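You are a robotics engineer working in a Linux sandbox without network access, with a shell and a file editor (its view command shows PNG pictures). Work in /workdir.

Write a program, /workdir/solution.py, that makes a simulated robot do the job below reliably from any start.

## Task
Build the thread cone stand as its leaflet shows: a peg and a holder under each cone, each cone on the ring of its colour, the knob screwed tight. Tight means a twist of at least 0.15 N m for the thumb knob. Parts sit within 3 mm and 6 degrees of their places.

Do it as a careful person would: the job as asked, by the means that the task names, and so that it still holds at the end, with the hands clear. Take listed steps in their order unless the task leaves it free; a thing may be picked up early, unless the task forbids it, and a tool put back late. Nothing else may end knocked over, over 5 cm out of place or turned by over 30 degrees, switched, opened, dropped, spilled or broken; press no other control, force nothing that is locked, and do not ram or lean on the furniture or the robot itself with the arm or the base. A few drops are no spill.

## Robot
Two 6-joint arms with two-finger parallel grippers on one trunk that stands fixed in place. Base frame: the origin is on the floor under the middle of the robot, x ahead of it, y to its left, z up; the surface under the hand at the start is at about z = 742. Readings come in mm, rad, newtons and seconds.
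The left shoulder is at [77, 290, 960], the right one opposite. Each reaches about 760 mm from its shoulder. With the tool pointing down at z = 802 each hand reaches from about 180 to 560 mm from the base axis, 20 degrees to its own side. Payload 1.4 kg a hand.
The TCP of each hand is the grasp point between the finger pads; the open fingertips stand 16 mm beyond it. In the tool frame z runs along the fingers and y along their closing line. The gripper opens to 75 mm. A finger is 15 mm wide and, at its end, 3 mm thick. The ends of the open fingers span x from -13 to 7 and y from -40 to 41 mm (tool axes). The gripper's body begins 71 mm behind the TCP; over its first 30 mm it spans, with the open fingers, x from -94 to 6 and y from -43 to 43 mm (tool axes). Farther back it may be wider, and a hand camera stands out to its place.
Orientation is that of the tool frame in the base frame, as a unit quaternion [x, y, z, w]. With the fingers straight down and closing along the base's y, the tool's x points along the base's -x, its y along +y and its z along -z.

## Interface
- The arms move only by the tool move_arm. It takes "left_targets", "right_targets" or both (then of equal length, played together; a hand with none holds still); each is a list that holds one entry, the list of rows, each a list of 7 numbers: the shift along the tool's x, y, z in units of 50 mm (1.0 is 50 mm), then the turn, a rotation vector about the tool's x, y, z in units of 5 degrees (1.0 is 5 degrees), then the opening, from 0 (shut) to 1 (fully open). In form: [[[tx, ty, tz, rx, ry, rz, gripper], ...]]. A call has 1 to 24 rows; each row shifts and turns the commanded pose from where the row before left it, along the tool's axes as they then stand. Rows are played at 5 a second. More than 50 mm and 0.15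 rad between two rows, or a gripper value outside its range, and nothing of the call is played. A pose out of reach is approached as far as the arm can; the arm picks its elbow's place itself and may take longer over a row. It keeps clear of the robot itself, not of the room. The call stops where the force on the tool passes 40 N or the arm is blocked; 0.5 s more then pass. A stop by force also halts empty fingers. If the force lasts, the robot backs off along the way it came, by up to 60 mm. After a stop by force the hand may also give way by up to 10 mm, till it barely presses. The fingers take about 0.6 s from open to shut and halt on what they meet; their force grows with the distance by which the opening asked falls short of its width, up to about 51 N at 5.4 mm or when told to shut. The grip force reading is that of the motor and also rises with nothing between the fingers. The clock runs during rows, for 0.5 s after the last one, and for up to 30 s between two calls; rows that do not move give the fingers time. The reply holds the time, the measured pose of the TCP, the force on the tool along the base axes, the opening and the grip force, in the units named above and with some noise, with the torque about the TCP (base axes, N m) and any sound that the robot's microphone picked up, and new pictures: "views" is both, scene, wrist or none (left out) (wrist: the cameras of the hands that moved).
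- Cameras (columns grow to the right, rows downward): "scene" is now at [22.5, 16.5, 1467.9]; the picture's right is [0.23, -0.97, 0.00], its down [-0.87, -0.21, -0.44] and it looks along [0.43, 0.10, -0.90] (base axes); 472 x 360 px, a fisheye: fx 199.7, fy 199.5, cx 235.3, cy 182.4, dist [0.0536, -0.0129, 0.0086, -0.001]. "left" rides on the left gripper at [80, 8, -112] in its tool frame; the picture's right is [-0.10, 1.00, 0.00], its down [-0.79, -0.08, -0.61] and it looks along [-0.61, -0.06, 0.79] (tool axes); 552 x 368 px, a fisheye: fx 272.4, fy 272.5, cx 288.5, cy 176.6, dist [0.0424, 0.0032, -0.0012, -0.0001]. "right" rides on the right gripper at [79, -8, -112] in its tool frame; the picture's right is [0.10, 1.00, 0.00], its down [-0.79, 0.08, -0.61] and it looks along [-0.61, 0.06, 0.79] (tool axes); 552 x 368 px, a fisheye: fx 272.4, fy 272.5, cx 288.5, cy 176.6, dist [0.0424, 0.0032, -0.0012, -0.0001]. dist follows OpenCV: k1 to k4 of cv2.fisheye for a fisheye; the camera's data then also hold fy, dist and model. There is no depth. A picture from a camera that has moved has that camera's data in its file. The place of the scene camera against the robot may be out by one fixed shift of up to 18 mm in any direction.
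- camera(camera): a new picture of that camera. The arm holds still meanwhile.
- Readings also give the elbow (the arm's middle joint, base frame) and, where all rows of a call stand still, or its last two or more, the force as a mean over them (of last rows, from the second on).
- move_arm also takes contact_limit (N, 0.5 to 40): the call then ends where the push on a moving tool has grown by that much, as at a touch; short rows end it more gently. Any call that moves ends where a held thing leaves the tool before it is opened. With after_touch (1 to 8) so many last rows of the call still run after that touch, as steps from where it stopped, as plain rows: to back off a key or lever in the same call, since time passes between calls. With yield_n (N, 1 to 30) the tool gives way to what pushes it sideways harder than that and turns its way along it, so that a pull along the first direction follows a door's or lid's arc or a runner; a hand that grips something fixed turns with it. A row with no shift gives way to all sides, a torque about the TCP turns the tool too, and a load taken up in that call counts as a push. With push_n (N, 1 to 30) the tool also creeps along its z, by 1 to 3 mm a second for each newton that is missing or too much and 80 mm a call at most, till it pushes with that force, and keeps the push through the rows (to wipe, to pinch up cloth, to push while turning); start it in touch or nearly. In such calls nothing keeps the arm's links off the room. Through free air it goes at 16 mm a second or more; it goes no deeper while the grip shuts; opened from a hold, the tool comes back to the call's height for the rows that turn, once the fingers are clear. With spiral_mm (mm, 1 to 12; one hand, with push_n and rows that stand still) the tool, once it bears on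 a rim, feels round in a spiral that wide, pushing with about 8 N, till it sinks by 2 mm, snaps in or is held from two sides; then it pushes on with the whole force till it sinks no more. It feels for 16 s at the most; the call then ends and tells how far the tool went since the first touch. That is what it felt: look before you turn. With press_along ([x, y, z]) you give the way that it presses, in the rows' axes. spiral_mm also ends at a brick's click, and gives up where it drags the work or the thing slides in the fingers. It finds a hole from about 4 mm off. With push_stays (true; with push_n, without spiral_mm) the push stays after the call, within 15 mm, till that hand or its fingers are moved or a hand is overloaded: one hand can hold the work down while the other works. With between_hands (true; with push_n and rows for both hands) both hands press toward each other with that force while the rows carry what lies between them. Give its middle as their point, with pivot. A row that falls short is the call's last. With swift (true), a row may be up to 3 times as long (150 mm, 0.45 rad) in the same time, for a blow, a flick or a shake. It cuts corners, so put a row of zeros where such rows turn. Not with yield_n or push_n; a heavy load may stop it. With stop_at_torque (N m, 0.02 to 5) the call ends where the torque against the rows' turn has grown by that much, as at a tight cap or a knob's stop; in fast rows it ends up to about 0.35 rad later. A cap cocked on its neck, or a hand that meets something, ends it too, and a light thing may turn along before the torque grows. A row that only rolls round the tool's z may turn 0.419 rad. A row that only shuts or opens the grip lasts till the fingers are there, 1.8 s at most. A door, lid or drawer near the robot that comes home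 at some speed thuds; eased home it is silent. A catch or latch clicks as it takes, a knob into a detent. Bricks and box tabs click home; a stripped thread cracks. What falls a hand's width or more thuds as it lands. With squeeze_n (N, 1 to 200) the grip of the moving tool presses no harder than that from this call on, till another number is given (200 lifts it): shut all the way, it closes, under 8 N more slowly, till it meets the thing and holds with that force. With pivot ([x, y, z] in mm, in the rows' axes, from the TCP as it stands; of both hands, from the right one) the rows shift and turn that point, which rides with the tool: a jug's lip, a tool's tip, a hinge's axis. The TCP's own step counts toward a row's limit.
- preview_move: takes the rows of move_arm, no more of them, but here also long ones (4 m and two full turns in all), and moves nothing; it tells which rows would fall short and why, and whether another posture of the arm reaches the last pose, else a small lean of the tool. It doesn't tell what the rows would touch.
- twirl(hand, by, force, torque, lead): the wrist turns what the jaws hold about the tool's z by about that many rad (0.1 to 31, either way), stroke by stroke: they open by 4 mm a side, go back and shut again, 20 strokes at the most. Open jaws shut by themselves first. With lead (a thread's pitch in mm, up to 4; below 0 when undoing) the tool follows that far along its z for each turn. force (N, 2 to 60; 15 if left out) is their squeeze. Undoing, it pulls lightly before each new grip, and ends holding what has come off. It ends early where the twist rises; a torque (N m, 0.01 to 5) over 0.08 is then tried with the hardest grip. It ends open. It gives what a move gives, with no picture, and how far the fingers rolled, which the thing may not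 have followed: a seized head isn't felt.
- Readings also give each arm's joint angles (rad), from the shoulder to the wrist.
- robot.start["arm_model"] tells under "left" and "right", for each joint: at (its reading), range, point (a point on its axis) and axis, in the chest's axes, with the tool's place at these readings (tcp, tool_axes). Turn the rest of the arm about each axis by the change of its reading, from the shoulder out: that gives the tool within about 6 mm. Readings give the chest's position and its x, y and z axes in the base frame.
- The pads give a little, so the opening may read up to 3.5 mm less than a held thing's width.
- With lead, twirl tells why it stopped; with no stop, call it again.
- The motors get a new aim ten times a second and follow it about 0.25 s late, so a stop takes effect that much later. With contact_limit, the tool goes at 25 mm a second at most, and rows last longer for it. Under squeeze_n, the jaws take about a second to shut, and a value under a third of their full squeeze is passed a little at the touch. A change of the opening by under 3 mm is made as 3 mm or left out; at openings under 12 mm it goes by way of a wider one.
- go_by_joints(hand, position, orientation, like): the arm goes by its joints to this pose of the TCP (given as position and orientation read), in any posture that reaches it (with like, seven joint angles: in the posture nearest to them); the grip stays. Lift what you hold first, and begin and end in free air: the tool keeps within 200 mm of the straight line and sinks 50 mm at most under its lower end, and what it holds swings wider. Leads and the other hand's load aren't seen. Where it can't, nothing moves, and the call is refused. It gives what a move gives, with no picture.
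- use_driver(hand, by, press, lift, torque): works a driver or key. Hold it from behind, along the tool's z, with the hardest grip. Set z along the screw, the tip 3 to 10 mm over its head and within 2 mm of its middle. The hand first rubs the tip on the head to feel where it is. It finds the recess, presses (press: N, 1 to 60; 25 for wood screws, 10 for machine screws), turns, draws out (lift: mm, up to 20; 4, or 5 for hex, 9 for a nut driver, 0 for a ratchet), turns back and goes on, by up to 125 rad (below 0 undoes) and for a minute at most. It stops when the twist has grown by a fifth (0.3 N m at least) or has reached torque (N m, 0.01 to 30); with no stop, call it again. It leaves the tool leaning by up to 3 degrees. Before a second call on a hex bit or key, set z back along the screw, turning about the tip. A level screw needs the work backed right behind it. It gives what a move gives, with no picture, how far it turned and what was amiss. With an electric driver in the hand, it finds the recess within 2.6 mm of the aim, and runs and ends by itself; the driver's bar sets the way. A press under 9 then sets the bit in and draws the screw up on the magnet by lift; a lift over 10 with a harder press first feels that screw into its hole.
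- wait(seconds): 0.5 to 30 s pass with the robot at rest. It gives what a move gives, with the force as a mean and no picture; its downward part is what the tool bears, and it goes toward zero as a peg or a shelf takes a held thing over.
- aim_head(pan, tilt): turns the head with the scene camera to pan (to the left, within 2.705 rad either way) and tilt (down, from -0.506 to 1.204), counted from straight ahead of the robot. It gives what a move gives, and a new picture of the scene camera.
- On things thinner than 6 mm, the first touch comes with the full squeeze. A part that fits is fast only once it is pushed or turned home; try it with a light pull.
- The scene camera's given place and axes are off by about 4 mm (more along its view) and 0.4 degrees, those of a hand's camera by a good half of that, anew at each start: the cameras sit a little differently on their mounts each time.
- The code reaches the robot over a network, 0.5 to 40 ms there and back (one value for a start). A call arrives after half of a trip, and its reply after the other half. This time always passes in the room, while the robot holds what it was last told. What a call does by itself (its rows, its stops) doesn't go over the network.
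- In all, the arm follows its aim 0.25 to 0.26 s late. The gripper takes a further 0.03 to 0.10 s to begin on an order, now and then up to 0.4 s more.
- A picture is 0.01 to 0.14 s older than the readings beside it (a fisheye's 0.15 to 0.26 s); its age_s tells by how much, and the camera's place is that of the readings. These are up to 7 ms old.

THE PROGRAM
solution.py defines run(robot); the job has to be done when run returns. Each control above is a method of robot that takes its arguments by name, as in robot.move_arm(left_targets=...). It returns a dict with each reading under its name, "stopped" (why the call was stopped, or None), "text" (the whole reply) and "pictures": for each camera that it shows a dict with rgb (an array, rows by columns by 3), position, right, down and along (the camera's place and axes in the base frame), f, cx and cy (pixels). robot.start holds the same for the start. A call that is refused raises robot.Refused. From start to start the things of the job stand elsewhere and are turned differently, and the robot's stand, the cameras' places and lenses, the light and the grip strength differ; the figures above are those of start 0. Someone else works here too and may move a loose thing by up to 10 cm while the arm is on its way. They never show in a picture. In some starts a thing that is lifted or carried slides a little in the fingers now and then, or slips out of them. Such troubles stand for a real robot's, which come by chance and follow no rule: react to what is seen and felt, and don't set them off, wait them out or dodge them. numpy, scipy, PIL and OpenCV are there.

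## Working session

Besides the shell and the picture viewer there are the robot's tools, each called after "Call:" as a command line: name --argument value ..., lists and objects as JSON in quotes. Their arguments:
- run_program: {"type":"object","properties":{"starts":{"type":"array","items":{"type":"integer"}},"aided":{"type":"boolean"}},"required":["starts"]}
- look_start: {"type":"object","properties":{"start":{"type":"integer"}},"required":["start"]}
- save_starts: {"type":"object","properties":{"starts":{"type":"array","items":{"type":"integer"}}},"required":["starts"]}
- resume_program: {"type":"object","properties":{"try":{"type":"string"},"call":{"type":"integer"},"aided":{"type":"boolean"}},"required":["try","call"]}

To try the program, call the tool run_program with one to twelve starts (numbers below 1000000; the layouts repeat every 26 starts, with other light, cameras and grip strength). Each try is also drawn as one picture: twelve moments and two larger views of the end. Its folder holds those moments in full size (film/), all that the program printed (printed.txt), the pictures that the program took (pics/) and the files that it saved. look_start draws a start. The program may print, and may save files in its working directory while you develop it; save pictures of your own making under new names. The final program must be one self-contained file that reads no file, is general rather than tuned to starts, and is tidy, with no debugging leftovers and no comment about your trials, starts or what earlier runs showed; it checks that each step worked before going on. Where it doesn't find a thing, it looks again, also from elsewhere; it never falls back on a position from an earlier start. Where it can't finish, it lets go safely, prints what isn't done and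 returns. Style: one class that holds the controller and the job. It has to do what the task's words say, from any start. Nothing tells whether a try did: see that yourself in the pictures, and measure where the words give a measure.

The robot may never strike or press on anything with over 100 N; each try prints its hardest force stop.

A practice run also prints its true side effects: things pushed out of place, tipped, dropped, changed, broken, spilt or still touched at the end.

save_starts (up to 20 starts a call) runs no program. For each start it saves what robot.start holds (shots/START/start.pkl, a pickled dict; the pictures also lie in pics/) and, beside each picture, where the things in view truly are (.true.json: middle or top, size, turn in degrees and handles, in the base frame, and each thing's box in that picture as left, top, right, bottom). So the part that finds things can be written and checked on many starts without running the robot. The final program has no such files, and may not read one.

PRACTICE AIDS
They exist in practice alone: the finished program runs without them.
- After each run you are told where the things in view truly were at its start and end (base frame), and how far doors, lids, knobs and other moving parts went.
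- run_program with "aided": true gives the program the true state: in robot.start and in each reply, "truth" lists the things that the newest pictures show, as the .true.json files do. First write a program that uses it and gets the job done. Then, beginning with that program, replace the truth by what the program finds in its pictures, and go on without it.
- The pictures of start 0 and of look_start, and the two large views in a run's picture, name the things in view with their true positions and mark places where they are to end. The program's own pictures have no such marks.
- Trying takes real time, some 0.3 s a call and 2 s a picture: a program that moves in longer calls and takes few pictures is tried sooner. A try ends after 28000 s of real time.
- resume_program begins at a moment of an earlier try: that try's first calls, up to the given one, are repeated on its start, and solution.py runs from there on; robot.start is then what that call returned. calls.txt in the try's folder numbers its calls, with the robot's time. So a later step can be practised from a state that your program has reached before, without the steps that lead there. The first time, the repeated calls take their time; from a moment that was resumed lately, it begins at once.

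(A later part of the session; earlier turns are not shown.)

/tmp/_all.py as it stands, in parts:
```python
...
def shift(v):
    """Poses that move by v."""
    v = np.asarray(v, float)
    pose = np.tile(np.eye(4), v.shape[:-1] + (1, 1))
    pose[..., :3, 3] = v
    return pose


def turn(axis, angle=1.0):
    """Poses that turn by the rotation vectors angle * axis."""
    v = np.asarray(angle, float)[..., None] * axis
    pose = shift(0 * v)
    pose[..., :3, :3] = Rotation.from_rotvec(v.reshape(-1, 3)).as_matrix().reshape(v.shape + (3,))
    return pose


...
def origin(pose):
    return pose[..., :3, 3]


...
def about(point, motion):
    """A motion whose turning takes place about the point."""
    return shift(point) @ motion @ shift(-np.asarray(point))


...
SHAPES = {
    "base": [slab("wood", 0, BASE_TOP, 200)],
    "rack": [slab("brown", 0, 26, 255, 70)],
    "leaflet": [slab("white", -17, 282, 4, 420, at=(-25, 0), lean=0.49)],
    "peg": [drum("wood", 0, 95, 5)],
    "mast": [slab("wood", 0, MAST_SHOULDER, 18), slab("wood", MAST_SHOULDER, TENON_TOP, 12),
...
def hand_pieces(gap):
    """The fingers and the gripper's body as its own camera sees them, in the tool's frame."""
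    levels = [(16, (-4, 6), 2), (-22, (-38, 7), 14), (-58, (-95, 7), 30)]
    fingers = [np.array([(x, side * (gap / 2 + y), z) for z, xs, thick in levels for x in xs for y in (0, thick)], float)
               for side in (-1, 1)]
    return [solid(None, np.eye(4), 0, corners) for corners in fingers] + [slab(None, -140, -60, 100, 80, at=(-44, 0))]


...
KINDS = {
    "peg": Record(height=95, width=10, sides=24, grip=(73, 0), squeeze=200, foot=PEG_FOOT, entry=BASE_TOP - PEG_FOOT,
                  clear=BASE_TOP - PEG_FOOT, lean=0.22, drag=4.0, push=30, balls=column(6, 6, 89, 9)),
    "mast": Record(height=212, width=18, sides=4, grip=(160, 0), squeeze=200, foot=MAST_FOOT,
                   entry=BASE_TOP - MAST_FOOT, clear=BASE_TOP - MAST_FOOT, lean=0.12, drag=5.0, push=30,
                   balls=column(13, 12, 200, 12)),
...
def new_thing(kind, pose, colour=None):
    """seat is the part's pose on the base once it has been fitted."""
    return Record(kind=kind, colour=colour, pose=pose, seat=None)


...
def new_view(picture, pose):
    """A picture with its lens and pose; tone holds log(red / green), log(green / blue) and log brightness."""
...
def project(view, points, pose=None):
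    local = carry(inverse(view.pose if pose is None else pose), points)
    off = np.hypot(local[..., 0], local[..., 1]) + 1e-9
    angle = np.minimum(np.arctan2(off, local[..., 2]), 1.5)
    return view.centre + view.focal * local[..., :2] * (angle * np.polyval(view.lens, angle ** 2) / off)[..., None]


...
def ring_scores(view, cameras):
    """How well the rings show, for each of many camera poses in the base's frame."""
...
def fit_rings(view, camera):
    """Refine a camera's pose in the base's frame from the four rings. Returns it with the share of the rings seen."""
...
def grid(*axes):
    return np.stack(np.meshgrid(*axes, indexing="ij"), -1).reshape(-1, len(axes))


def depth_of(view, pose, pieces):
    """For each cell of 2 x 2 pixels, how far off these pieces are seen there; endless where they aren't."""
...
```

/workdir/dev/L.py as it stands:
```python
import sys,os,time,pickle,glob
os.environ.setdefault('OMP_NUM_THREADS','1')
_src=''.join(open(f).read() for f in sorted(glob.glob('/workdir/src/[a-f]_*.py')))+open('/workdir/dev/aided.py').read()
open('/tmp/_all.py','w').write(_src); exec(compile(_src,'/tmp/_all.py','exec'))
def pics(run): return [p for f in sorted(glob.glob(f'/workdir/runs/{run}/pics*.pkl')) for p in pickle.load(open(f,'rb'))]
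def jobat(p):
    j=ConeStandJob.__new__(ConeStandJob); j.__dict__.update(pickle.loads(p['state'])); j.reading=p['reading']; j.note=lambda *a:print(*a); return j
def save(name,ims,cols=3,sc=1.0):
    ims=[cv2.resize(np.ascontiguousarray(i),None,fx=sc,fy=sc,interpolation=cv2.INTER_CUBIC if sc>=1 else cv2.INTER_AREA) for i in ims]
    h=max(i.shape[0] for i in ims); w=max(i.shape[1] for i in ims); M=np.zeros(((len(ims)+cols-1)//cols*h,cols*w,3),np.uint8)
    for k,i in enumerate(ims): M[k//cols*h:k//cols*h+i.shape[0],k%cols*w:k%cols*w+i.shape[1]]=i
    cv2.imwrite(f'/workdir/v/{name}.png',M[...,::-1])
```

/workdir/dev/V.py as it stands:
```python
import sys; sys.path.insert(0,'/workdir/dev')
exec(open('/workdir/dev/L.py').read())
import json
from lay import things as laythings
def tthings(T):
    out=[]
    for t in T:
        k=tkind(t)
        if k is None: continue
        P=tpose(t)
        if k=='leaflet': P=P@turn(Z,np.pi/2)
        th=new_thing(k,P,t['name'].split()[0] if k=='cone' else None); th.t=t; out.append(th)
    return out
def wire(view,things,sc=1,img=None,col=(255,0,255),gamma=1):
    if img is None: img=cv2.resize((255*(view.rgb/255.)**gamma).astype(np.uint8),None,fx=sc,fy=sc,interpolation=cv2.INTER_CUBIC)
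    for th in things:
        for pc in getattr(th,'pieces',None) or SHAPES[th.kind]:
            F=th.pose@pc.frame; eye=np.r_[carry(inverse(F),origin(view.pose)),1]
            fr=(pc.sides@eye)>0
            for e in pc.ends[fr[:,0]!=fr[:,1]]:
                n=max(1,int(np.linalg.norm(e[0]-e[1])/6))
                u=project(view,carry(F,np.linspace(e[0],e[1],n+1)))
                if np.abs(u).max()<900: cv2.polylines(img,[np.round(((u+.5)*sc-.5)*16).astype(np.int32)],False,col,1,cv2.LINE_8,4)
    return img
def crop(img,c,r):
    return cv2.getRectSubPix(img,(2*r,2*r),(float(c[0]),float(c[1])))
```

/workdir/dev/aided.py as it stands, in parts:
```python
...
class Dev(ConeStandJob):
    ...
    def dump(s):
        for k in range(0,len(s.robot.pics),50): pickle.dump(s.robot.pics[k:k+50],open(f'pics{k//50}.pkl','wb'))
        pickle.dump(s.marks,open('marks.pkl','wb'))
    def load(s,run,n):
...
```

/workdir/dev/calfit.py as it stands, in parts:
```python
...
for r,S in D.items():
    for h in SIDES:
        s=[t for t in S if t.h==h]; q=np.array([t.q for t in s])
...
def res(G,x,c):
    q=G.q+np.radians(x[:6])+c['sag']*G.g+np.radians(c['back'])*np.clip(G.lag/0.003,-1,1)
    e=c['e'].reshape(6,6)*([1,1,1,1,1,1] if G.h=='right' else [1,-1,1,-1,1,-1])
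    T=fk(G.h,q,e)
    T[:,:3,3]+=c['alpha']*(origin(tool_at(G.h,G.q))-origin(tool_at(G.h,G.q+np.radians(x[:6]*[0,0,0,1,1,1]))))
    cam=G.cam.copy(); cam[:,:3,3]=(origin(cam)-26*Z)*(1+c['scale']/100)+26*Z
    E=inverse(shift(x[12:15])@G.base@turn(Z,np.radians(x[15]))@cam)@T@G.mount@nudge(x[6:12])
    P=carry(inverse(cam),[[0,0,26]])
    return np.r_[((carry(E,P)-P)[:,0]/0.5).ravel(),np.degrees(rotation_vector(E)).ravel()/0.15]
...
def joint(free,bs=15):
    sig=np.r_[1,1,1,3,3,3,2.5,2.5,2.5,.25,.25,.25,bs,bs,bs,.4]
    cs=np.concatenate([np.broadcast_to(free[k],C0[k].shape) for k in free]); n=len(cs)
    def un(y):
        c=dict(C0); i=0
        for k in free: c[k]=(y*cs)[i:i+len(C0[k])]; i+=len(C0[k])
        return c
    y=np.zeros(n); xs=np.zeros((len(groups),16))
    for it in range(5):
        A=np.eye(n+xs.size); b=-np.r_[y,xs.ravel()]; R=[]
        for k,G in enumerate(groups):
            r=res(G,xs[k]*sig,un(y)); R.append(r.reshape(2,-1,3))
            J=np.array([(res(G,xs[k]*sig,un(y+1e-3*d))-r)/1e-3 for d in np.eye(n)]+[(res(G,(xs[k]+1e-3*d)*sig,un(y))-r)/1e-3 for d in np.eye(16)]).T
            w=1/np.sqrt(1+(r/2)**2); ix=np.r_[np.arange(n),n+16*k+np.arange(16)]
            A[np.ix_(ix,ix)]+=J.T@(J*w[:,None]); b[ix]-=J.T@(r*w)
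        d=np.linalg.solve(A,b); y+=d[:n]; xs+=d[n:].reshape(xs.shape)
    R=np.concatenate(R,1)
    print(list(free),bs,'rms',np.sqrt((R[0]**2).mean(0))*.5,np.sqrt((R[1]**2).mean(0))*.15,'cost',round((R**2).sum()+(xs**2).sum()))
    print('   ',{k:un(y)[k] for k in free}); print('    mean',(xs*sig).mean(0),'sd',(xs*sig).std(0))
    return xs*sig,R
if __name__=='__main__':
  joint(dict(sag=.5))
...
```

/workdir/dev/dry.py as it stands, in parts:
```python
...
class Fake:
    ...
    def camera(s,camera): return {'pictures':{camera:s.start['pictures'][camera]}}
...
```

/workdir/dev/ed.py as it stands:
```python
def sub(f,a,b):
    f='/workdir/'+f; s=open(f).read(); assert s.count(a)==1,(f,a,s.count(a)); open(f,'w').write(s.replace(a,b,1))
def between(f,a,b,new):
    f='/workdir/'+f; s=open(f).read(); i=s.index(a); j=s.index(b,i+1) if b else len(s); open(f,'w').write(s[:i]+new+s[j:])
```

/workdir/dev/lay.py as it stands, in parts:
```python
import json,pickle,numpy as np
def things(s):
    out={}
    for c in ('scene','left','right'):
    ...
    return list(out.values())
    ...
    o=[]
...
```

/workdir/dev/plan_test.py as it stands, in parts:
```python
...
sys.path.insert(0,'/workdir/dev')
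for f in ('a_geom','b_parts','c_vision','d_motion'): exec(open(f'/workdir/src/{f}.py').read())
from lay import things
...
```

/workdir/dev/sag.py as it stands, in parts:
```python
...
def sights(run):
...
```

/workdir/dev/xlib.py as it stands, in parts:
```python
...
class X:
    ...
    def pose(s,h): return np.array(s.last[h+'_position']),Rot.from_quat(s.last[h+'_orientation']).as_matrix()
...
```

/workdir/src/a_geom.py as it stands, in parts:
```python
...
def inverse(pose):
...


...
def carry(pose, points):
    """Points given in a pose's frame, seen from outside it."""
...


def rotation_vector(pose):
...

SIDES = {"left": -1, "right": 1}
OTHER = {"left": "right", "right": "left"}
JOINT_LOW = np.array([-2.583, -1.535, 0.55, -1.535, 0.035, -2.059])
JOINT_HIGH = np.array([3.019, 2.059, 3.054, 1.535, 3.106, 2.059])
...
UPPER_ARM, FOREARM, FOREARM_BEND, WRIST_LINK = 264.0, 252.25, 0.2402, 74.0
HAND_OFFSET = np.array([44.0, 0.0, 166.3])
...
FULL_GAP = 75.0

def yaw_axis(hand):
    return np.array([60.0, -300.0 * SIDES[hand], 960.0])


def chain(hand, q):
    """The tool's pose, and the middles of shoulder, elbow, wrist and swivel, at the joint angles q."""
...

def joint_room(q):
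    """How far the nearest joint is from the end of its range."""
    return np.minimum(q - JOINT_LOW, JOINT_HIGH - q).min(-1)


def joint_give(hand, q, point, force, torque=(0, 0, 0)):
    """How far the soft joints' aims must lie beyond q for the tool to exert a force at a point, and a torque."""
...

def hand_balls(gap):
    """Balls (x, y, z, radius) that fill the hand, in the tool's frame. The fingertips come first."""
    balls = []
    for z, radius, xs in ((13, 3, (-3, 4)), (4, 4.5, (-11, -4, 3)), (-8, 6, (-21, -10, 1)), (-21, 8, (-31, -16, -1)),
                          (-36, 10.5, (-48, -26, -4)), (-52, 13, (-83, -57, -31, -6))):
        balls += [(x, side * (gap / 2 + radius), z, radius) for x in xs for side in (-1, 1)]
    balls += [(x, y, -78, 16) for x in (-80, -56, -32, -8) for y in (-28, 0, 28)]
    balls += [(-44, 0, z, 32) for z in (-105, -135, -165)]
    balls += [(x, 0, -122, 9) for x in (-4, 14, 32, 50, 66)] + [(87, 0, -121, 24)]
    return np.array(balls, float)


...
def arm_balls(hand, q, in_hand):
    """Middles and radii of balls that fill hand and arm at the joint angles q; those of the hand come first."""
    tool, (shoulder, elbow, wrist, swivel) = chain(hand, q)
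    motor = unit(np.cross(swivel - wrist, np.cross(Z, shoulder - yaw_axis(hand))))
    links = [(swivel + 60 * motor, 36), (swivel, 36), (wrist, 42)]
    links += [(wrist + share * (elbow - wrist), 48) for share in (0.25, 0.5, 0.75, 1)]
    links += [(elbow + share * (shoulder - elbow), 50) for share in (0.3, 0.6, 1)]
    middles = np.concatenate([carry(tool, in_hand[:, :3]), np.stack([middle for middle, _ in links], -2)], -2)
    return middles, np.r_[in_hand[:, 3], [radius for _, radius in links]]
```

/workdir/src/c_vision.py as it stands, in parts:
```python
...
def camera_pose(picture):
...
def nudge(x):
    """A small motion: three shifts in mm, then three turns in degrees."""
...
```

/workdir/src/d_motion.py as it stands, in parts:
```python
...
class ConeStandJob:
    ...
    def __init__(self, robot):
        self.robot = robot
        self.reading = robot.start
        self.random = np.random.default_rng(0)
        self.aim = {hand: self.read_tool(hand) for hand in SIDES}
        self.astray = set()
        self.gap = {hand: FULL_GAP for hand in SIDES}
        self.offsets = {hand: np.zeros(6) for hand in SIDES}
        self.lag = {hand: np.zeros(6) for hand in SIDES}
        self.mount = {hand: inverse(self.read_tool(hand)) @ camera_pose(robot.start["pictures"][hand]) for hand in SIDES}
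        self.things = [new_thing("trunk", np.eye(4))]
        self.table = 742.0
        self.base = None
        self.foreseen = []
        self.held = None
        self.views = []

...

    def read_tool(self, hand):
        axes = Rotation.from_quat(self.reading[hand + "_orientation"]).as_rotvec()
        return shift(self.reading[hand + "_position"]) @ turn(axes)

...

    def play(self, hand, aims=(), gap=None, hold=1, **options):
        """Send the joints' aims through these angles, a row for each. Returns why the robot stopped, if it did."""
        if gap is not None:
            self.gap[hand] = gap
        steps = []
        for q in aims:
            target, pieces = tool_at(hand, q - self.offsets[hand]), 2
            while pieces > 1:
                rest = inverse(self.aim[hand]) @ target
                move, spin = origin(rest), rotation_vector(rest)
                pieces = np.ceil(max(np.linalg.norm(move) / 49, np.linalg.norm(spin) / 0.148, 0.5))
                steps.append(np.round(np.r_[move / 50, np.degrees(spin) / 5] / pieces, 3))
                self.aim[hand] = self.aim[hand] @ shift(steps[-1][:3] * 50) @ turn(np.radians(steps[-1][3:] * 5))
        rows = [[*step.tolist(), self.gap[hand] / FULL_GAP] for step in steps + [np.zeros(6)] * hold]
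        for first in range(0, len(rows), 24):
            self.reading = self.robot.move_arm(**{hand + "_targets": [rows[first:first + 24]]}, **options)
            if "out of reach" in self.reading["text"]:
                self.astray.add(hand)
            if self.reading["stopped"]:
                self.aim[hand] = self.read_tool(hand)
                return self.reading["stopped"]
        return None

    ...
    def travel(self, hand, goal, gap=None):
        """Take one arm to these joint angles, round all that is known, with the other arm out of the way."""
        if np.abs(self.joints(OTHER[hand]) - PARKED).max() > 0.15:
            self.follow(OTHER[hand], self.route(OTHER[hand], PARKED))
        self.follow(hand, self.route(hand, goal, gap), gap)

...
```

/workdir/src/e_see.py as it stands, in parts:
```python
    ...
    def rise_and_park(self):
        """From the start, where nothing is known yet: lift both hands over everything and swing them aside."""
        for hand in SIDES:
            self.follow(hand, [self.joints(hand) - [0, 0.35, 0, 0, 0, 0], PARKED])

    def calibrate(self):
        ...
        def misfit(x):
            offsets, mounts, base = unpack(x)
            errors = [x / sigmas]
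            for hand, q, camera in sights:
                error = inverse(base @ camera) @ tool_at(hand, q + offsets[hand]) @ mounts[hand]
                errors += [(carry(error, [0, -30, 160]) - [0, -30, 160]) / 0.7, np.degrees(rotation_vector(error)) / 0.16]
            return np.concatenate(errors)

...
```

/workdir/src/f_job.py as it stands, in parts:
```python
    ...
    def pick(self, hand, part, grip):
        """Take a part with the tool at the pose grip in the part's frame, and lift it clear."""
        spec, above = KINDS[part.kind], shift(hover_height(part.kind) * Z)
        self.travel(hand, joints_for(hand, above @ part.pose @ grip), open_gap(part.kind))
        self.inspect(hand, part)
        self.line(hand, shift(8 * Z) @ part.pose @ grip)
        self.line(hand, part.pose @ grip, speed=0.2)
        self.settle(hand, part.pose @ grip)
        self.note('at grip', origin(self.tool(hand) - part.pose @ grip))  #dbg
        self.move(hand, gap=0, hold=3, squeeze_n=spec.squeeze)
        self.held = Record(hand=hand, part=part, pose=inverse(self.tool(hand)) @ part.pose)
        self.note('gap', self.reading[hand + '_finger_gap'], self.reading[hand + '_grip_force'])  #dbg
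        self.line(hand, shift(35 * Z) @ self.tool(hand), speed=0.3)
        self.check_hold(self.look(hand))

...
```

```bash
cd /workdir; python - <<'E'
s=open('/workdir/dev/calfit.py').read()
s=s.replace("shift(x[12:15])@G.base@turn(Z,np.radians(x[15]))","shift(x[12:15])@about(origin(G.base),turn(np.radians(x[[16,17,15]])))@G.base").replace("bs,bs,bs,.4]","bs,bs,bs,.4,1.5,1.5]").replace("16))","18))").replace("eye(16)","eye(18)").replace("16*k+np.arange(16)","18*k+np.arange(18)")
s=s[:s.index("if __name__")]
open('/workdir/dev/calfit.py','w').write(s)
E
cat > /tmp/b.py <<'E'
exec(open('/workdir/dev/calfit.py').read())
joint(dict(scale=.001))
joint(dict(sag=.5))
x,R=joint(dict(sag=.5,back=.3,scale=1))
for G,a in zip(groups,x): print(G.r[-2:],G.h[0],a[:6],a[6:9],a[12:])
joint(dict(sag=.5,alpha=1,back=.3,scale=1,e=np.tile([3,3,3,.3,.3,.3],6)))
E
time python /tmp/b.py | sed 's/  */ /g'
```

```text
['scale'] 15 rms [0.64 0.53 0.66] [0.12 0.12 0.15] cost 1030
 {'scale': array([0.])}
 mean [-0.22 0.53 0.09 1.14 -0.45 -0.41 0.37 2.38 -3.39 -0.09 0.08 0.06 -7.87 1.43 0.04 0.02 0.03 0.88] sd [0.46 0.48 0.4 1.31 1.3 2.58 1.11 1.74 2.63 0.19 0.13 0.1 5.66 1.96 3.47 0.08 0.26 0.29]
['sag'] 15 rms [0.54 0.47 0.51] [0.09 0.09 0.11] cost 665
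 {'sag': array([-0. , 0.15, -0.1 , 0.1 , 0.12, 0.17])}
 mean [-0.18 0.16 0.32 1.07 -0.42 -0.38 0.32 0.62 -1.28 -0.02 0.1 0.07 -8.29 1.7 -3.59 0.02 0.08 1. ] sd [0.46 0.37 0.31 1.28 1.33 2.6 1.09 1.73 2.62 0.19 0.12 0.1 5.51 2.08 3.29 0.07 0.19 0.29]
['sag', 'back', 'scale'] 15 rms [0.45 0.45 0.45] [0.09 0.09 0.09] cost 550
 {'sag': array([-0. , 0.17, -0.12, 0.09, 0.12, 0.13]), 'back': array([-0.1 , -0.01, 0.01, -0. , -0.02, -0.03]), 'scale': array([-0.13])}
 mean [-0.18 0.13 0.29 1.13 -0.41 -0.37 0.36 1. -1.44 -0.02 0.09 0.07 -8.35 1.78 -2.71 0.02 0.08 1. ] sd [0.47 0.36 0.3 1.27 1.32 2.59 1.1 1.7 2.65 0.19 0.12 0.1 5.56 2.06 3.15 0.07 0.18 0.27]
27 l [ 0.18 0.74 -0.18 1.67 -0.17 -2.58] [ 2.12 0.8 -2.86] [-12.58 0.12 -7.22 0.09 0.18 1.49]
27 r [-1.05 0.17 0.23 1.92 -2.64 4.06] [ 0.74 -2.72 1.39] [-8.61 6.58 -1.79 0.11 0.49 0.76]
29 l [-0.92 -0.03 0.47 1.03 -1.36 1.7 ] [ 0.72 0.68 -2.01] [-4.38 0.5 -6.2 -0.12 -0.1 0.88]
29 r [-0.05 0.32 0.36 1.63 -1.89 -1.21] [ 0.47 -1.71 -1.84] [-12.05 5.41 -4.03 -0.03 0.15 1.2 ]
33 l [-0.07 -0.17 0.28 1.91 0.43 -1. ] [-0.43 3.2 -3.24] [-9.66 2.17 0.43 0.02 -0.06 0.96]
33 r [-0.14 0.38 0.58 1.48 -0.87 -2.38] [ 0.21 3.14 -3.34] [-13.23 0.44 -3.67 -0.03 0.06 1.42]
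35 l [ 0.38 0.66 -0.22 -1.74 0.82 -1.4 ] [-0.97 0.89 2.03] [ 3.23 1.38 -7.01 0.04 0.37 1.12]
35 r [-0.31 -0.16 0.46 -0.71 0.12 3.78] [ 1.51 0.5 -2.29] [-0.74 0.02 -1.58 0.05 -0. 0.69]
38 l [ 0.01 0.33 0.22 -0.8 0.73 -0.65] [-0.87 -0.83 5.39] [-0.29 2.8 -7.15 -0.01 0.02 0.99]
38 r [-0.09 -0.66 0.78 1.12 -0.58 -0.72] [-0.49 1.7 -5. ] [-10.15 1.62 0.78 -0.05 0.22 0.57]
40 l [0.63 0.18 0.58 3.18 2.55 2.43] [-1.56 1.87 -3.39] [-17.26 1.92 -0.62 0.18 0.03 1.23]
40 r [-0.11 -0.17 0.09 2.01 -0.46 1.27] [ 0.67 1.91 -2.49] [-11.23 1.19 2.37 -0.01 -0.05 0.71]
48 l [-0.08 -0.03 -0.12 1.49 -0.16 -5.05] [ 2.32 1.76 -2.63] [-8.2 2.37 0.62 0. -0.08 0.8 ]
48 r [-0.91 0.34 0.55 1.61 -2.29 -3.41] [0.66 2.85 0.08] [-11.73 -1.62 -2.81 0.1 -0.14 1.14]
['sag', 'alpha', 'back', 'scale', 'e'] 15 rms [0.46 0.44 0.4 ] [0.09 0.08 0.08] cost 500
 {'sag': array([-0. , 0.13, -0.07, 0.08, 0.12, 0.17]), 'alpha': array([-0.03]), 'back': array([-0.1 , -0.01, 0. , -0.01, -0.01, -0.02]), 'scale': array([-0.34]), 'e': array([ 2.87, 0.28, -0.42, -0.03, -0.4 , -0.03, -1.7 , 0. , -0.44, 0.07, 0.13, -0.03, 0.44, -0. , -0.23, 0.05, 0.11, -0.04, -0.46, -0. , -0.37, 0.02, 0.13, 0.01, 0.01, -0. , -0.58, -0.04, 0.13, 0.01,
 0.01, -0.23, -2.15, -0.04, -0.06, -0.05])}
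 mean [-0.03 0.1 0.09 0.88 -0.25 -0.33 0.36 0.22 0.03 -0.03 0.09 0.07 -5.12 1.91 0.75 0.02 0.06 0.54] sd [0.47 0.37 0.33 1.24 1.31 2.59 1.1 1.68 2.6 0.18 0.12 0.09 5.51 2.17 2.99 0.08 0.18 0.28]
real	0m6.558s
user	0m6.502s
sys	0m0.056s
```

```bash
cd /workdir; cp -r src /tmp/src_old; python - <<'E'
exec(open('dev/ed.py').read())
import re
between('src/a_geom.py','SIDES = {','JOINT_LOW','')
between('src/a_geom.py','def yaw_axis','def joint_room','''def chain(arm, q):
    """The tool's pose, and the middles of shoulder, elbow, wrist and swivel, at the joint angles q."""
    side, q = arm.side, np.asarray(q, float)
    yaw, pitch = side * q[..., 0], q[..., 1] + q[..., 2] + q[..., 3]
    outward = np.stack([np.cos(yaw), np.sin(yaw), 0 * yaw], -1)
    points = [20 * outward]
    for length, angle in ((UPPER_ARM, q[..., 1]), (FOREARM, q[..., 1] + q[..., 2] - FOREARM_BEND),
                          (WRIST_LINK, pitch)):
        points.append(points[-1] + length * (outward * np.sin(angle)[..., None] + Z * np.cos(angle)[..., None]))
    axes = turn(Z, yaw) @ turn(Y, pitch) @ turn(X, side * (q[..., 4] - np.pi / 2)) @ turn(Z, side * q[..., 5])
    return arm.root @ shift(points[-1]) @ axes @ shift(HAND_OFFSET), [carry(arm.root, point) for point in points]


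def tool_at(arm, q):
    return chain(arm, q)[0]


def joints_for(arm, tool):
    """The joint angles that put the tool at these poses; the elbow comes out straight where they are too far."""
    side, tool = arm.side, inverse(arm.root) @ tool
    swivel = origin(tool @ shift(-HAND_OFFSET))
    yaw = np.arctan2(swivel[..., 1], swivel[..., 0])
    axes = turn(Z, -yaw) @ tool
    pitch = np.arctan2(axes[..., 0, 2], axes[..., 2, 2]) % (2 * np.pi)
    out = np.hypot(swivel[..., 0], swivel[..., 1]) - 20 - WRIST_LINK * np.sin(pitch)
    up = swivel[..., 2] - WRIST_LINK * np.cos(pitch)
    bend = np.arccos(np.clip((out ** 2 + up ** 2 - UPPER_ARM ** 2 - FOREARM ** 2) / (2 * UPPER_ARM * FOREARM), -1, 1))
    lift = np.arctan2(out, up) - np.arctan2(FOREARM * np.sin(bend), UPPER_ARM + FOREARM * np.cos(bend))
    return np.stack([side * yaw, lift, bend + FOREARM_BEND, pitch - lift - bend - FOREARM_BEND,
                     np.pi / 2 + side * np.arcsin(np.clip(-axes[..., 1, 2], -1, 1)),
                     side * np.arctan2(axes[..., 1, 0], axes[..., 1, 1])], -1)


''')
s=open('src/a_geom.py').read()
s=s.replace('(hand, q','(arm, q').replace('shoulder - yaw_axis(hand)','shoulder - origin(arm.root)')
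s=s.replace('''def hand_balls(gap):''','''def sag(arm, q):
    """How far the joints bend under the hand's weight, unseen by their motors."""
    return joint_give(arm, q, carry(tool_at(arm, q), [-30, 0, -100]), -1.1 * Z)


def hand_balls(gap):''')
open('src/a_geom.py','w').write(s)
for f in ('d_motion','e_see','f_job'):
    s=open(f'src/{f}.py').read()
    s=s.replace('OTHER[hand]','self.other(arm)').replace('for hand in SIDES','for arm in self.arms')
    s=re.sub(r'self\.(aim|gap|offsets|lag|mount)\[hand\]',r'arm.\1',s)
    s=s.replace('hand + "','arm.name + "').replace("hand + '","arm.name + '").replace('yaw_axis(hand)','origin(arm.root)')
    out=[]
    for l in s.split('\n'):
        if '"""' not in l: l=re.sub(r'\bhand\b','arm',l)
        out.append(l)
    s='\n'.join(out).replace('{arm} arm','{arm.name} arm')
    open(f'src/{f}.py','w').write(s)
between('src/d_motion.py','        self.aim = {','        self.things =','''        self.arms = [self.new_arm("left", -1), self.new_arm("right", 1)]
''')
between('src/d_motion.py','    def read_tool','    def play','''    def new_arm(self, name, side):
        """An arm as its readings have it (given), and as it is found to be (root, offsets, its camera's mount)."""
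        root = shift([60, -300 * side, 960])
        arm = Record(name=name, side=side, given=Record(side=side, root=root), root=root, offsets=np.zeros(6),
                     lag=np.zeros(6), gap=FULL_GAP, astray=False)
        arm.aim = self.read_tool(arm)
        arm.mount = inverse(arm.aim) @ camera_pose(self.reading["pictures"][name])
        return arm

    def other(self, arm):
        return self.arms[arm is self.arms[0]]

    def read_tool(self, arm):
        axes = Rotation.from_quat(self.reading[arm.name + "_orientation"]).as_rotvec()
        return shift(self.reading[arm.name + "_position"]) @ turn(axes)

    def joints(self, arm, given=None):
        """The true joint angles now, or those that go with a pose in the terms of the readings."""
        q = joints_for(arm.given, self.read_tool(arm) if given is None else given)
        return q + arm.offsets + sag(arm, q)

    def aimed(self, arm):
        return self.joints(arm, arm.aim)

    def tool(self, arm):
        return tool_at(arm, self.joints(arm))

''')
sub('src/d_motion.py','tool_at(arm, q - arm.offsets), 2','tool_at(arm.given, q - arm.offsets - sag(arm, q)), 2')
sub('src/d_motion.py','''            if "out of reach" in self.reading["text"]:
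                self.astray.add(arm)
''','''            arm.astray |= "out of reach" in self.reading["text"]
''')
sub('src/d_motion.py','if arm not in self.astray:','if not arm.astray:')
sub('src/d_motion.py','''            self.astray.discard(arm)
            arm.aim, path = self.read_tool(arm), corners[-1:]''','''            arm.aim, arm.astray, path = self.read_tool(arm), False, corners[-1:]''')
sub('src/e_see.py','self.robot.camera(camera=arm)["pictures"][arm]','self.robot.camera(camera=arm.name)["pictures"][arm.name]')
sub('src/e_see.py','["pictures"][arm], arm.mount','["pictures"][arm.name], arm.mount')
sub('src/e_see.py','SIDES[arm]','arm.side')
E
cat >> src/c_vision.py <<'E'


def fit_arm(arm, angles, cameras, target):
    """An arm's joint offsets, root and camera mount, from where its camera was at these angles, looking at a target."""
    spreads = np.array([0.5, 0.5, 0.5, 2, 1.5, 2.5, 12, 12, 12, 0.4, 1, 0.4, 2.5, 2.5, 3, 0.25, 0.25, 0.25])
    targets = carry(inverse(cameras), [target])

    def model(x):
        x = x * spreads
        return Record(side=arm.side, offsets=np.radians(x[:6]), root=arm.root @ nudge(x[6:12]),
                      mount=arm.mount @ nudge(x[12:]))

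    def misfit(x):
        tried = model(x)
        errors = inverse(cameras) @ tool_at(tried, angles + tried.offsets) @ tried.mount
        return np.r_[x, (carry(errors, targets) - targets).ravel() / 0.55, np.degrees(rotation_vector(errors)).ravel() / 0.12]

    fit = least_squares(misfit, np.zeros(len(spreads)), loss="soft_l1", f_scale=2)
    return model(fit.x), np.sqrt(np.mean(fit.fun[len(spreads):] ** 2))
E
cat > dev/mkdata.py <<'E'
# builds views with accurate poses (true frame) from the 023 runs
exec(open('/workdir/dev/V.py').read())
D=pickle.load(open('/tmp/sights.pkl','rb')); out={}
for r,S in D.items():
    P=pics(r); V=[]; M={}
    for h,side in (('left',-1),('right',1)):
        s=[t for t in S if t.h==h]; arm=Record(side=side,root=shift([60,-300*side,960]),mount=s[0].mount)
        m,rms=fit_arm(arm,np.array([t.q+sag(arm,t.q) for t in s]),s[0].base@np.array([t.cam for t in s]),carry(s[0].base,26*Z)); M[h]=arm,m
        print(r,h,round(rms,2),np.degrees(m.offsets),origin(m.root-arm.root),np.degrees(rotation_vector(m.root)))
    for p in P:
        h=p['cam']
        if h=='scene': pose=camera_pose(p['pic']); tool=gap=None
        else:
            arm,m=M[h]; q=joints_for(arm,shift(p['reading'][h+'_position'])@turn(Rotation.from_quat(p['reading'][h+'_orientation']).as_rotvec()))
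            tool=tool_at(m,q+m.offsets+sag(arm,q)); pose=tool@m.mount; gap=p['reading'][h+'_finger_gap']
        V.append(dict(pic=p['pic'],pose=pose,tool=tool,gap=gap,truth=p['truth'],cam=h,n=p['n']))
    pickle.dump(V,open(f'/workdir/dev/data_{r[-2:]}.pkl','wb'))
E
sed -i 's/for h in SIDES/for h in ()/' dev/aided.py; python dev/mkdata.py
```

```text
023_start27 left 0.93 [ 0.1  0.5 -0.3  1.6 -0.2 -2.7] [ 7.3  0.4 -4. ] [-0.2 -1.4 -0.1]
023_start27 right 0.84 [-0.7  0.4 -0.3  1.9 -2.6  4.1] [ 4.8 -4.7 -0.3] [-0.5 -0.7 -0.4]
023_start29 left 1.09 [-0.7  0.   0.2  1.  -1.4  1.7] [-0.1 -2.   1.1] [ 0.1 -0.9  0.4]
023_start29 right 1.16 [ 0.   0.4 -0.   1.5 -1.8 -1.2] [ 6.9 -5.3 -2.4] [-0.1 -1.1 -0. ]
023_start33 left 0.89 [-0.  -0.  -0.1  1.7  0.4 -1. ] [ 5.2 -1.4 -1.5] [ 0.1 -0.8  0. ]
023_start33 right 0.78 [-0.1  0.6  0.2  1.3 -0.8 -2.5] [ 6.5 -0.3 -0.5] [-0.1 -1.3 -0.1]
023_start35 left 0.97 [ 0.3  0.5 -0.6 -1.8  0.9 -1.3] [-6.8  1.2 -1. ] [-0.2 -1.  -0.2]
023_start35 right 0.82 [-0.2 -0.1  0.1 -0.9  0.2  3.8] [-2.7 -0.1  0. ] [-0.  -0.6 -0.1]
023_start38 left 0.99 [-0.   0.4 -0.3 -0.9  0.8 -0.7] [-4.1 -2.8  1.1] [-0.1 -0.9  0. ]
023_start38 right 1.02 [-0.  -0.2 -0.   1.2 -0.6 -0.7] [ 7.6 -1.9 -2.1] [-0.3 -0.6 -0. ]
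023_start40 left 1.08 [ 0.5  0.4 -0.1  3.2  2.5  2.4] [13.2  0.1 -3.5] [ 0.1 -1.2 -0.3]
023_start40 right 0.67 [-0.1  0.  -0.3  1.8 -0.4  1.3] [ 7.9 -1.7 -3.3] [ 0.  -0.7 -0. ]
023_start48 left 1.08 [-0.1  0.2 -0.5  1.3 -0.2 -5.1] [ 4.1 -2.4 -1.5] [ 0.1 -0.7  0. ]
023_start48 right 0.94 [-0.6  0.3  0.1  1.5 -2.1 -3.4] [ 6.2  1.4 -2.6] [ 0.1 -0.9 -0.4]
```

```bash
cd /workdir; cat >> dev/V.py <<'E'
STARTS=(27,29,33,35,38,40,48)
def data(s): return pickle.load(open(f'/workdir/dev/data_{s}.pkl','rb'))
def target(d):
    T=tthings(d['truth']); return min([t for t in T if t.kind in KINDS],key=lambda t:np.linalg.norm(origin(t.pose-d['tool'])[:2]))
E
cat > /tmp/a.py <<'E'
exec(open('/workdir/dev/V.py').read())
ims=[]
for s in (35,):
    for d in data(s)[-6:]:
        v=new_view(d['pic'],d['pose']); t=target(d); sc={'holder':5,'knob':6,'peg':4}.get(t.kind,2.6)
        im=wire(v,[t,Record(pose=d['tool'],pieces=hand_pieces(d['gap']))],sc,gamma=.7)
        c=project(v,carry(t.pose,KINDS[t.kind].height*.62*Z))*sc
        ims.append(crop(im,c,290))
save('a',ims,3)
E
python /tmp/a.py
```

```text
(no output)
```

View /workdir/v/a.png

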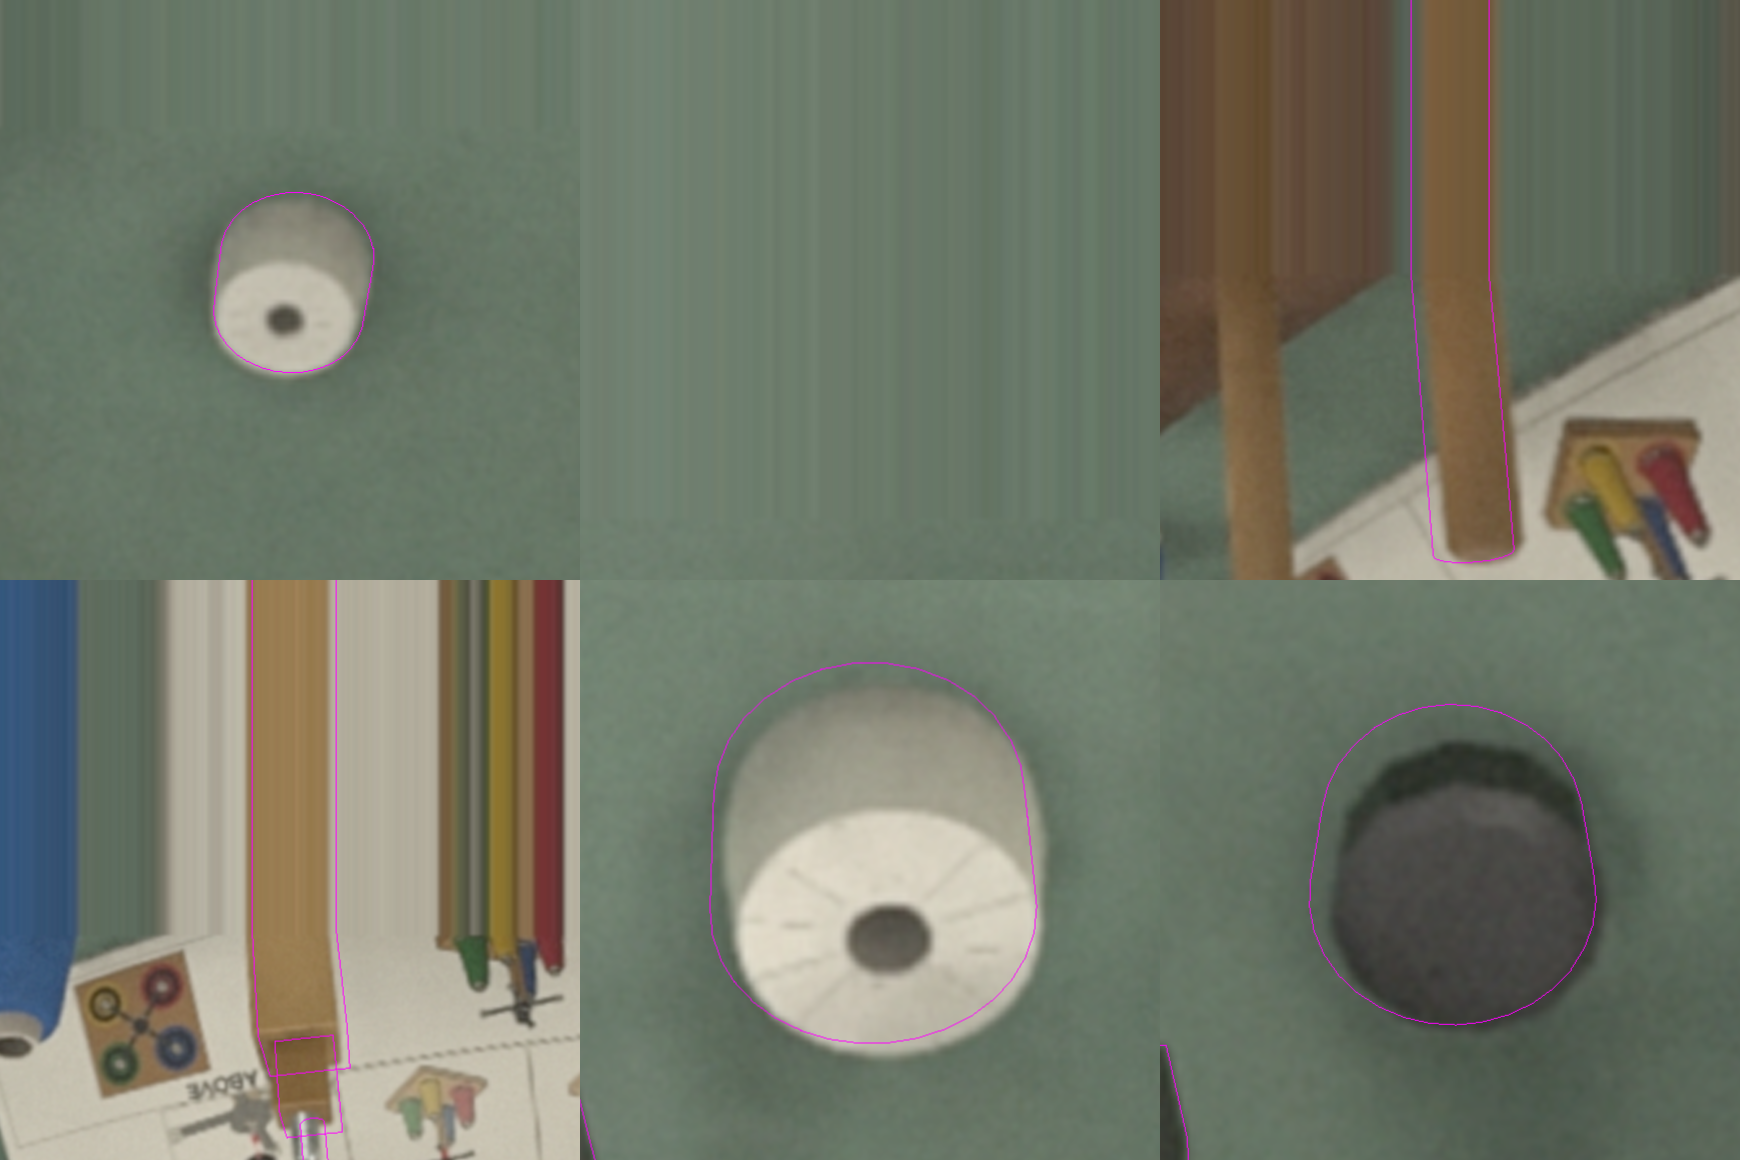

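```bash
cd /workdir; cat > /tmp/a.py <<'E'
exec(open('/workdir/dev/V.py').read())
np.set_printoptions(precision=2)
S={}
for s in STARTS:
    tt={}
    for d in data(s):
        v=new_view(d['pic'],d['pose']); T=tthings(d['truth']); b=[t for t in T if t.kind=='base']
        if not b: continue
        b=b[0]; table=b.pose[2,3]
        if d['cam']=='scene':
            cams=inverse(b.pose)@shift(grid(*[np.arange(-24,25,3.)]*2,[0]))@v.pose; cam=cams[ring_scores(v,cams).argmax()]
            cams=shift(grid(*[np.arange(-6,7,1.)]*2,np.arange(-20,21,4.)))@cam; sc=ring_scores(v,cams); cam=cams[sc.argmax()]
            print(s,'scene shift',origin(b.pose@cam-v.pose),sc.max(),fit_rings(v,cam)[1]); v=new_view(d['pic'],b.pose@cam)
        layers=[(t,pc,depth_of(v,t.pose,[pc])) for t in T+[new_thing('trunk',np.eye(4))] for pc in SHAPES[t.kind]]
        if d['tool'] is not None: layers.append((None,None,depth_of(v,d['tool'],hand_pieces(d['gap']))))
        Dp=np.array([l[2] for l in layers]); own=np.where(np.isinf(Dp.min(0)),-1,Dp.argmin(0)); tone=v.tone[::2,::2]
        hit=origin(v.pose)+v.cells*((table-v.pose[2,3])/np.minimum(v.cells[...,2:],-1e-3))
        m=cv2.erode(((own<0)&(hit[...,0]>200)&(hit[...,0]<650)&(np.abs(hit[...,1])<450)).astype(np.uint8),np.ones((5,5)))>0
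        if m.sum()<1000: continue
        ref=np.median(tone[m],0); tt.setdefault(d['cam'],[]).append(ref)
        def add(k,m):
            x=tone[m]-ref
            if len(x): S.setdefault(k,[]).append(np.c_[x,np.full(len(x),s*3+['left','right','scene'].index(d['cam']))][np.random.randint(0,len(x),min(200,len(x)*3))])
        add('table',m)
        for i,(t,pc,_) in enumerate(layers):
            if t is not None and pc.tint: add(t.kind+' '+(t.colour if pc.tint=='thread' else pc.tint),cv2.erode((own==i).astype(np.uint8),np.ones((3,3)))>0)
    for c in tt: print('  ',s,c,np.mean(tt[c],0),np.std(tt[c],0))
S={k:np.vstack(x) for k,x in S.items()}; pickle.dump(S,open('/tmp/tones.pkl','wb'))
for k,x in sorted(S.items()):
    ms=np.array([np.median(x[x[:,3]==g,:3],0) for g in np.unique(x[:,3])])
    print(f'{k:14s}',len(x),np.median(x[:,:3],0),'p5',np.percentile(x[:,:3],5,0),'p95',np.percentile(x[:,:3],95,0),'between cams',ms.std(0))
E
time python /tmp/a.py
```

```text
27 scene shift [4. 7. 0.] 0.06246026340595777 0.0
   27 scene [-0.17  0.06  4.52] [0. 0. 0.]
   27 left [-0.1   0.05  4.44] [0.01 0.   0.07]
   27 right [-0.15  0.11  4.42] [0.01 0.   0.08]
29 scene shift [ -8.23 -10.19   0.  ] 0.05511236038530887 0.0
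   29 scene [-0.14  0.23  4.25] [0. 0. 0.]
   29 left [-0.09  0.1   4.2 ] [0.01 0.01 0.1 ]
   29 right [-0.02  0.19  4.32] [0.01 0.01 0.09]
33 scene shift [-3.98  5.79  4.  ] 0.08600352656201403 0.0
   33 scene [-0.03  0.11  4.5 ] [0. 0. 0.]
   33 left [-0.01  0.24  4.45] [0.01 0.01 0.1 ]
   33 right [-0.1   0.21  4.43] [0.01 0.   0.07]
35 scene shift [-0.16  8.87  4.  ] 0.07032190936804104 0.0
   35 scene [-0.13  0.18  4.3 ] [0. 0. 0.]
   35 left [-0.17  0.18  4.31] [0.01 0.   0.1 ]
   35 right [-0.11  0.21  4.43] [0.   0.   0.09]
38 scene shift [-12.14   9.35   4.  ] 0.05574902133091498 0.0
   38 scene [-0.12  0.21  4.87] [0. 0. 0.]
   38 left [-0.14  0.16  4.8 ] [0.01 0.01 0.07]
   38 right [-0.15  0.15  4.75] [0.01 0.01 0.11]
40 scene shift [-1.11 13.57 -8.  ] 0.10303015690639292 0.0
   40 scene [-0.12  0.1   4.4 ] [0. 0. 0.]
   40 left [-0.13  0.14  4.46] [0.01 0.   0.06]
   40 right [-0.18  0.17  4.43] [0.01 0.   0.06]
48 scene shift [-16.05   6.95   0.  ] 0.0969962094452942 0.0
   48 scene [-0.04  0.14  4.39] [0. 0. 0.]
   48 left [-0.04  0.19  4.37] [0.   0.   0.06]
   48 right [-0.14  0.12  4.37] [0.01 0.   0.07]
base wood      41200 [0.38 0.26 0.2 ] p5 [ 0.1  -0.09 -0.58] p95 [0.53 0.49 0.44] between cams [0.03 0.05 0.06]
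cone blue      26581 [-0.28 -0.64 -0.43] p5 [-0.41 -0.75 -0.86] p95 [ 0.06 -0.26 -0.09] between cams [0.05 0.05 0.1 ]
cone green     22327 [-0.48  0.39 -0.52] p5 [-0.58  0.09 -0.93] p95 [-0.01  0.54 -0.19] between cams [0.04 0.06 0.13]
cone red       25194 [ 1.24 -0.12 -0.59] p5 [ 0.56 -0.36 -0.96] p95 [ 1.43  0.15 -0.23] between cams [0.07 0.14 0.09]
cone white     35908 [ 0.18 -0.03  0.18] p5 [ 0.11 -0.14 -0.87] p95 [0.26 0.09 0.53] between cams [0.04 0.07 0.34]
cone yellow    24319 [ 0.35  1.16 -0.19] p5 [ 0.22  0.26 -0.62] p95 [0.45 1.43 0.13] between cams [0.05 0.13 0.1 ]
cross black    19704 [ 0.11 -0.09 -0.55] p5 [ 0.01 -0.19 -1.65] p95 [ 0.17 -0.01  0.01] between cams [0.03 0.04 0.21]
cross white    5863 [ 0.14 -0.06  0.55] p5 [ 0.04 -0.16 -0.54] p95 [0.19 0.02 0.85] between cams [0.02 0.04 0.06]
holder white   74184 [ 0.15 -0.06  0.4 ] p5 [ 0.1  -0.15 -0.15] p95 [0.2 0.  0.8] between cams [0.02 0.04 0.11]
knob black     12808 [ 0.12 -0.11 -0.62] p5 [-0.02 -0.19 -1.43] p95 [ 0.17  0.02 -0.3 ] between cams [0.03 0.04 0.14]
leaflet white  3400 [ 0.16 -0.04  0.63] p5 [ 0.13 -0.13 -0.21] p95 [0.34 0.21 0.83] between cams [0.02 0.04 0.06]
mast wood      39032 [ 0.41  0.33 -0.14] p5 [ 0.34  0.14 -0.55] p95 [0.5  0.46 0.16] between cams [0.03 0.07 0.11]
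peg wood       25485 [ 0.4   0.27 -0.08] p5 [ 0.32  0.05 -0.67] p95 [0.48 0.39 0.31] between cams [0.03 0.07 0.08]
rack brown     5009 [ 0.37  0.09 -0.54] p5 [ 0.27 -0.02 -1.19] p95 [ 0.43  0.27 -0.19] between cams [0.03 0.06 0.23]
table          43000 [-0.  0.  0.] p5 [-0.03 -0.03 -0.41] p95 [0.26 0.03 0.16] between cams [0.   0.   0.01]
real	0m12.083s
user	0m11.824s
sys	0m0.252s
```

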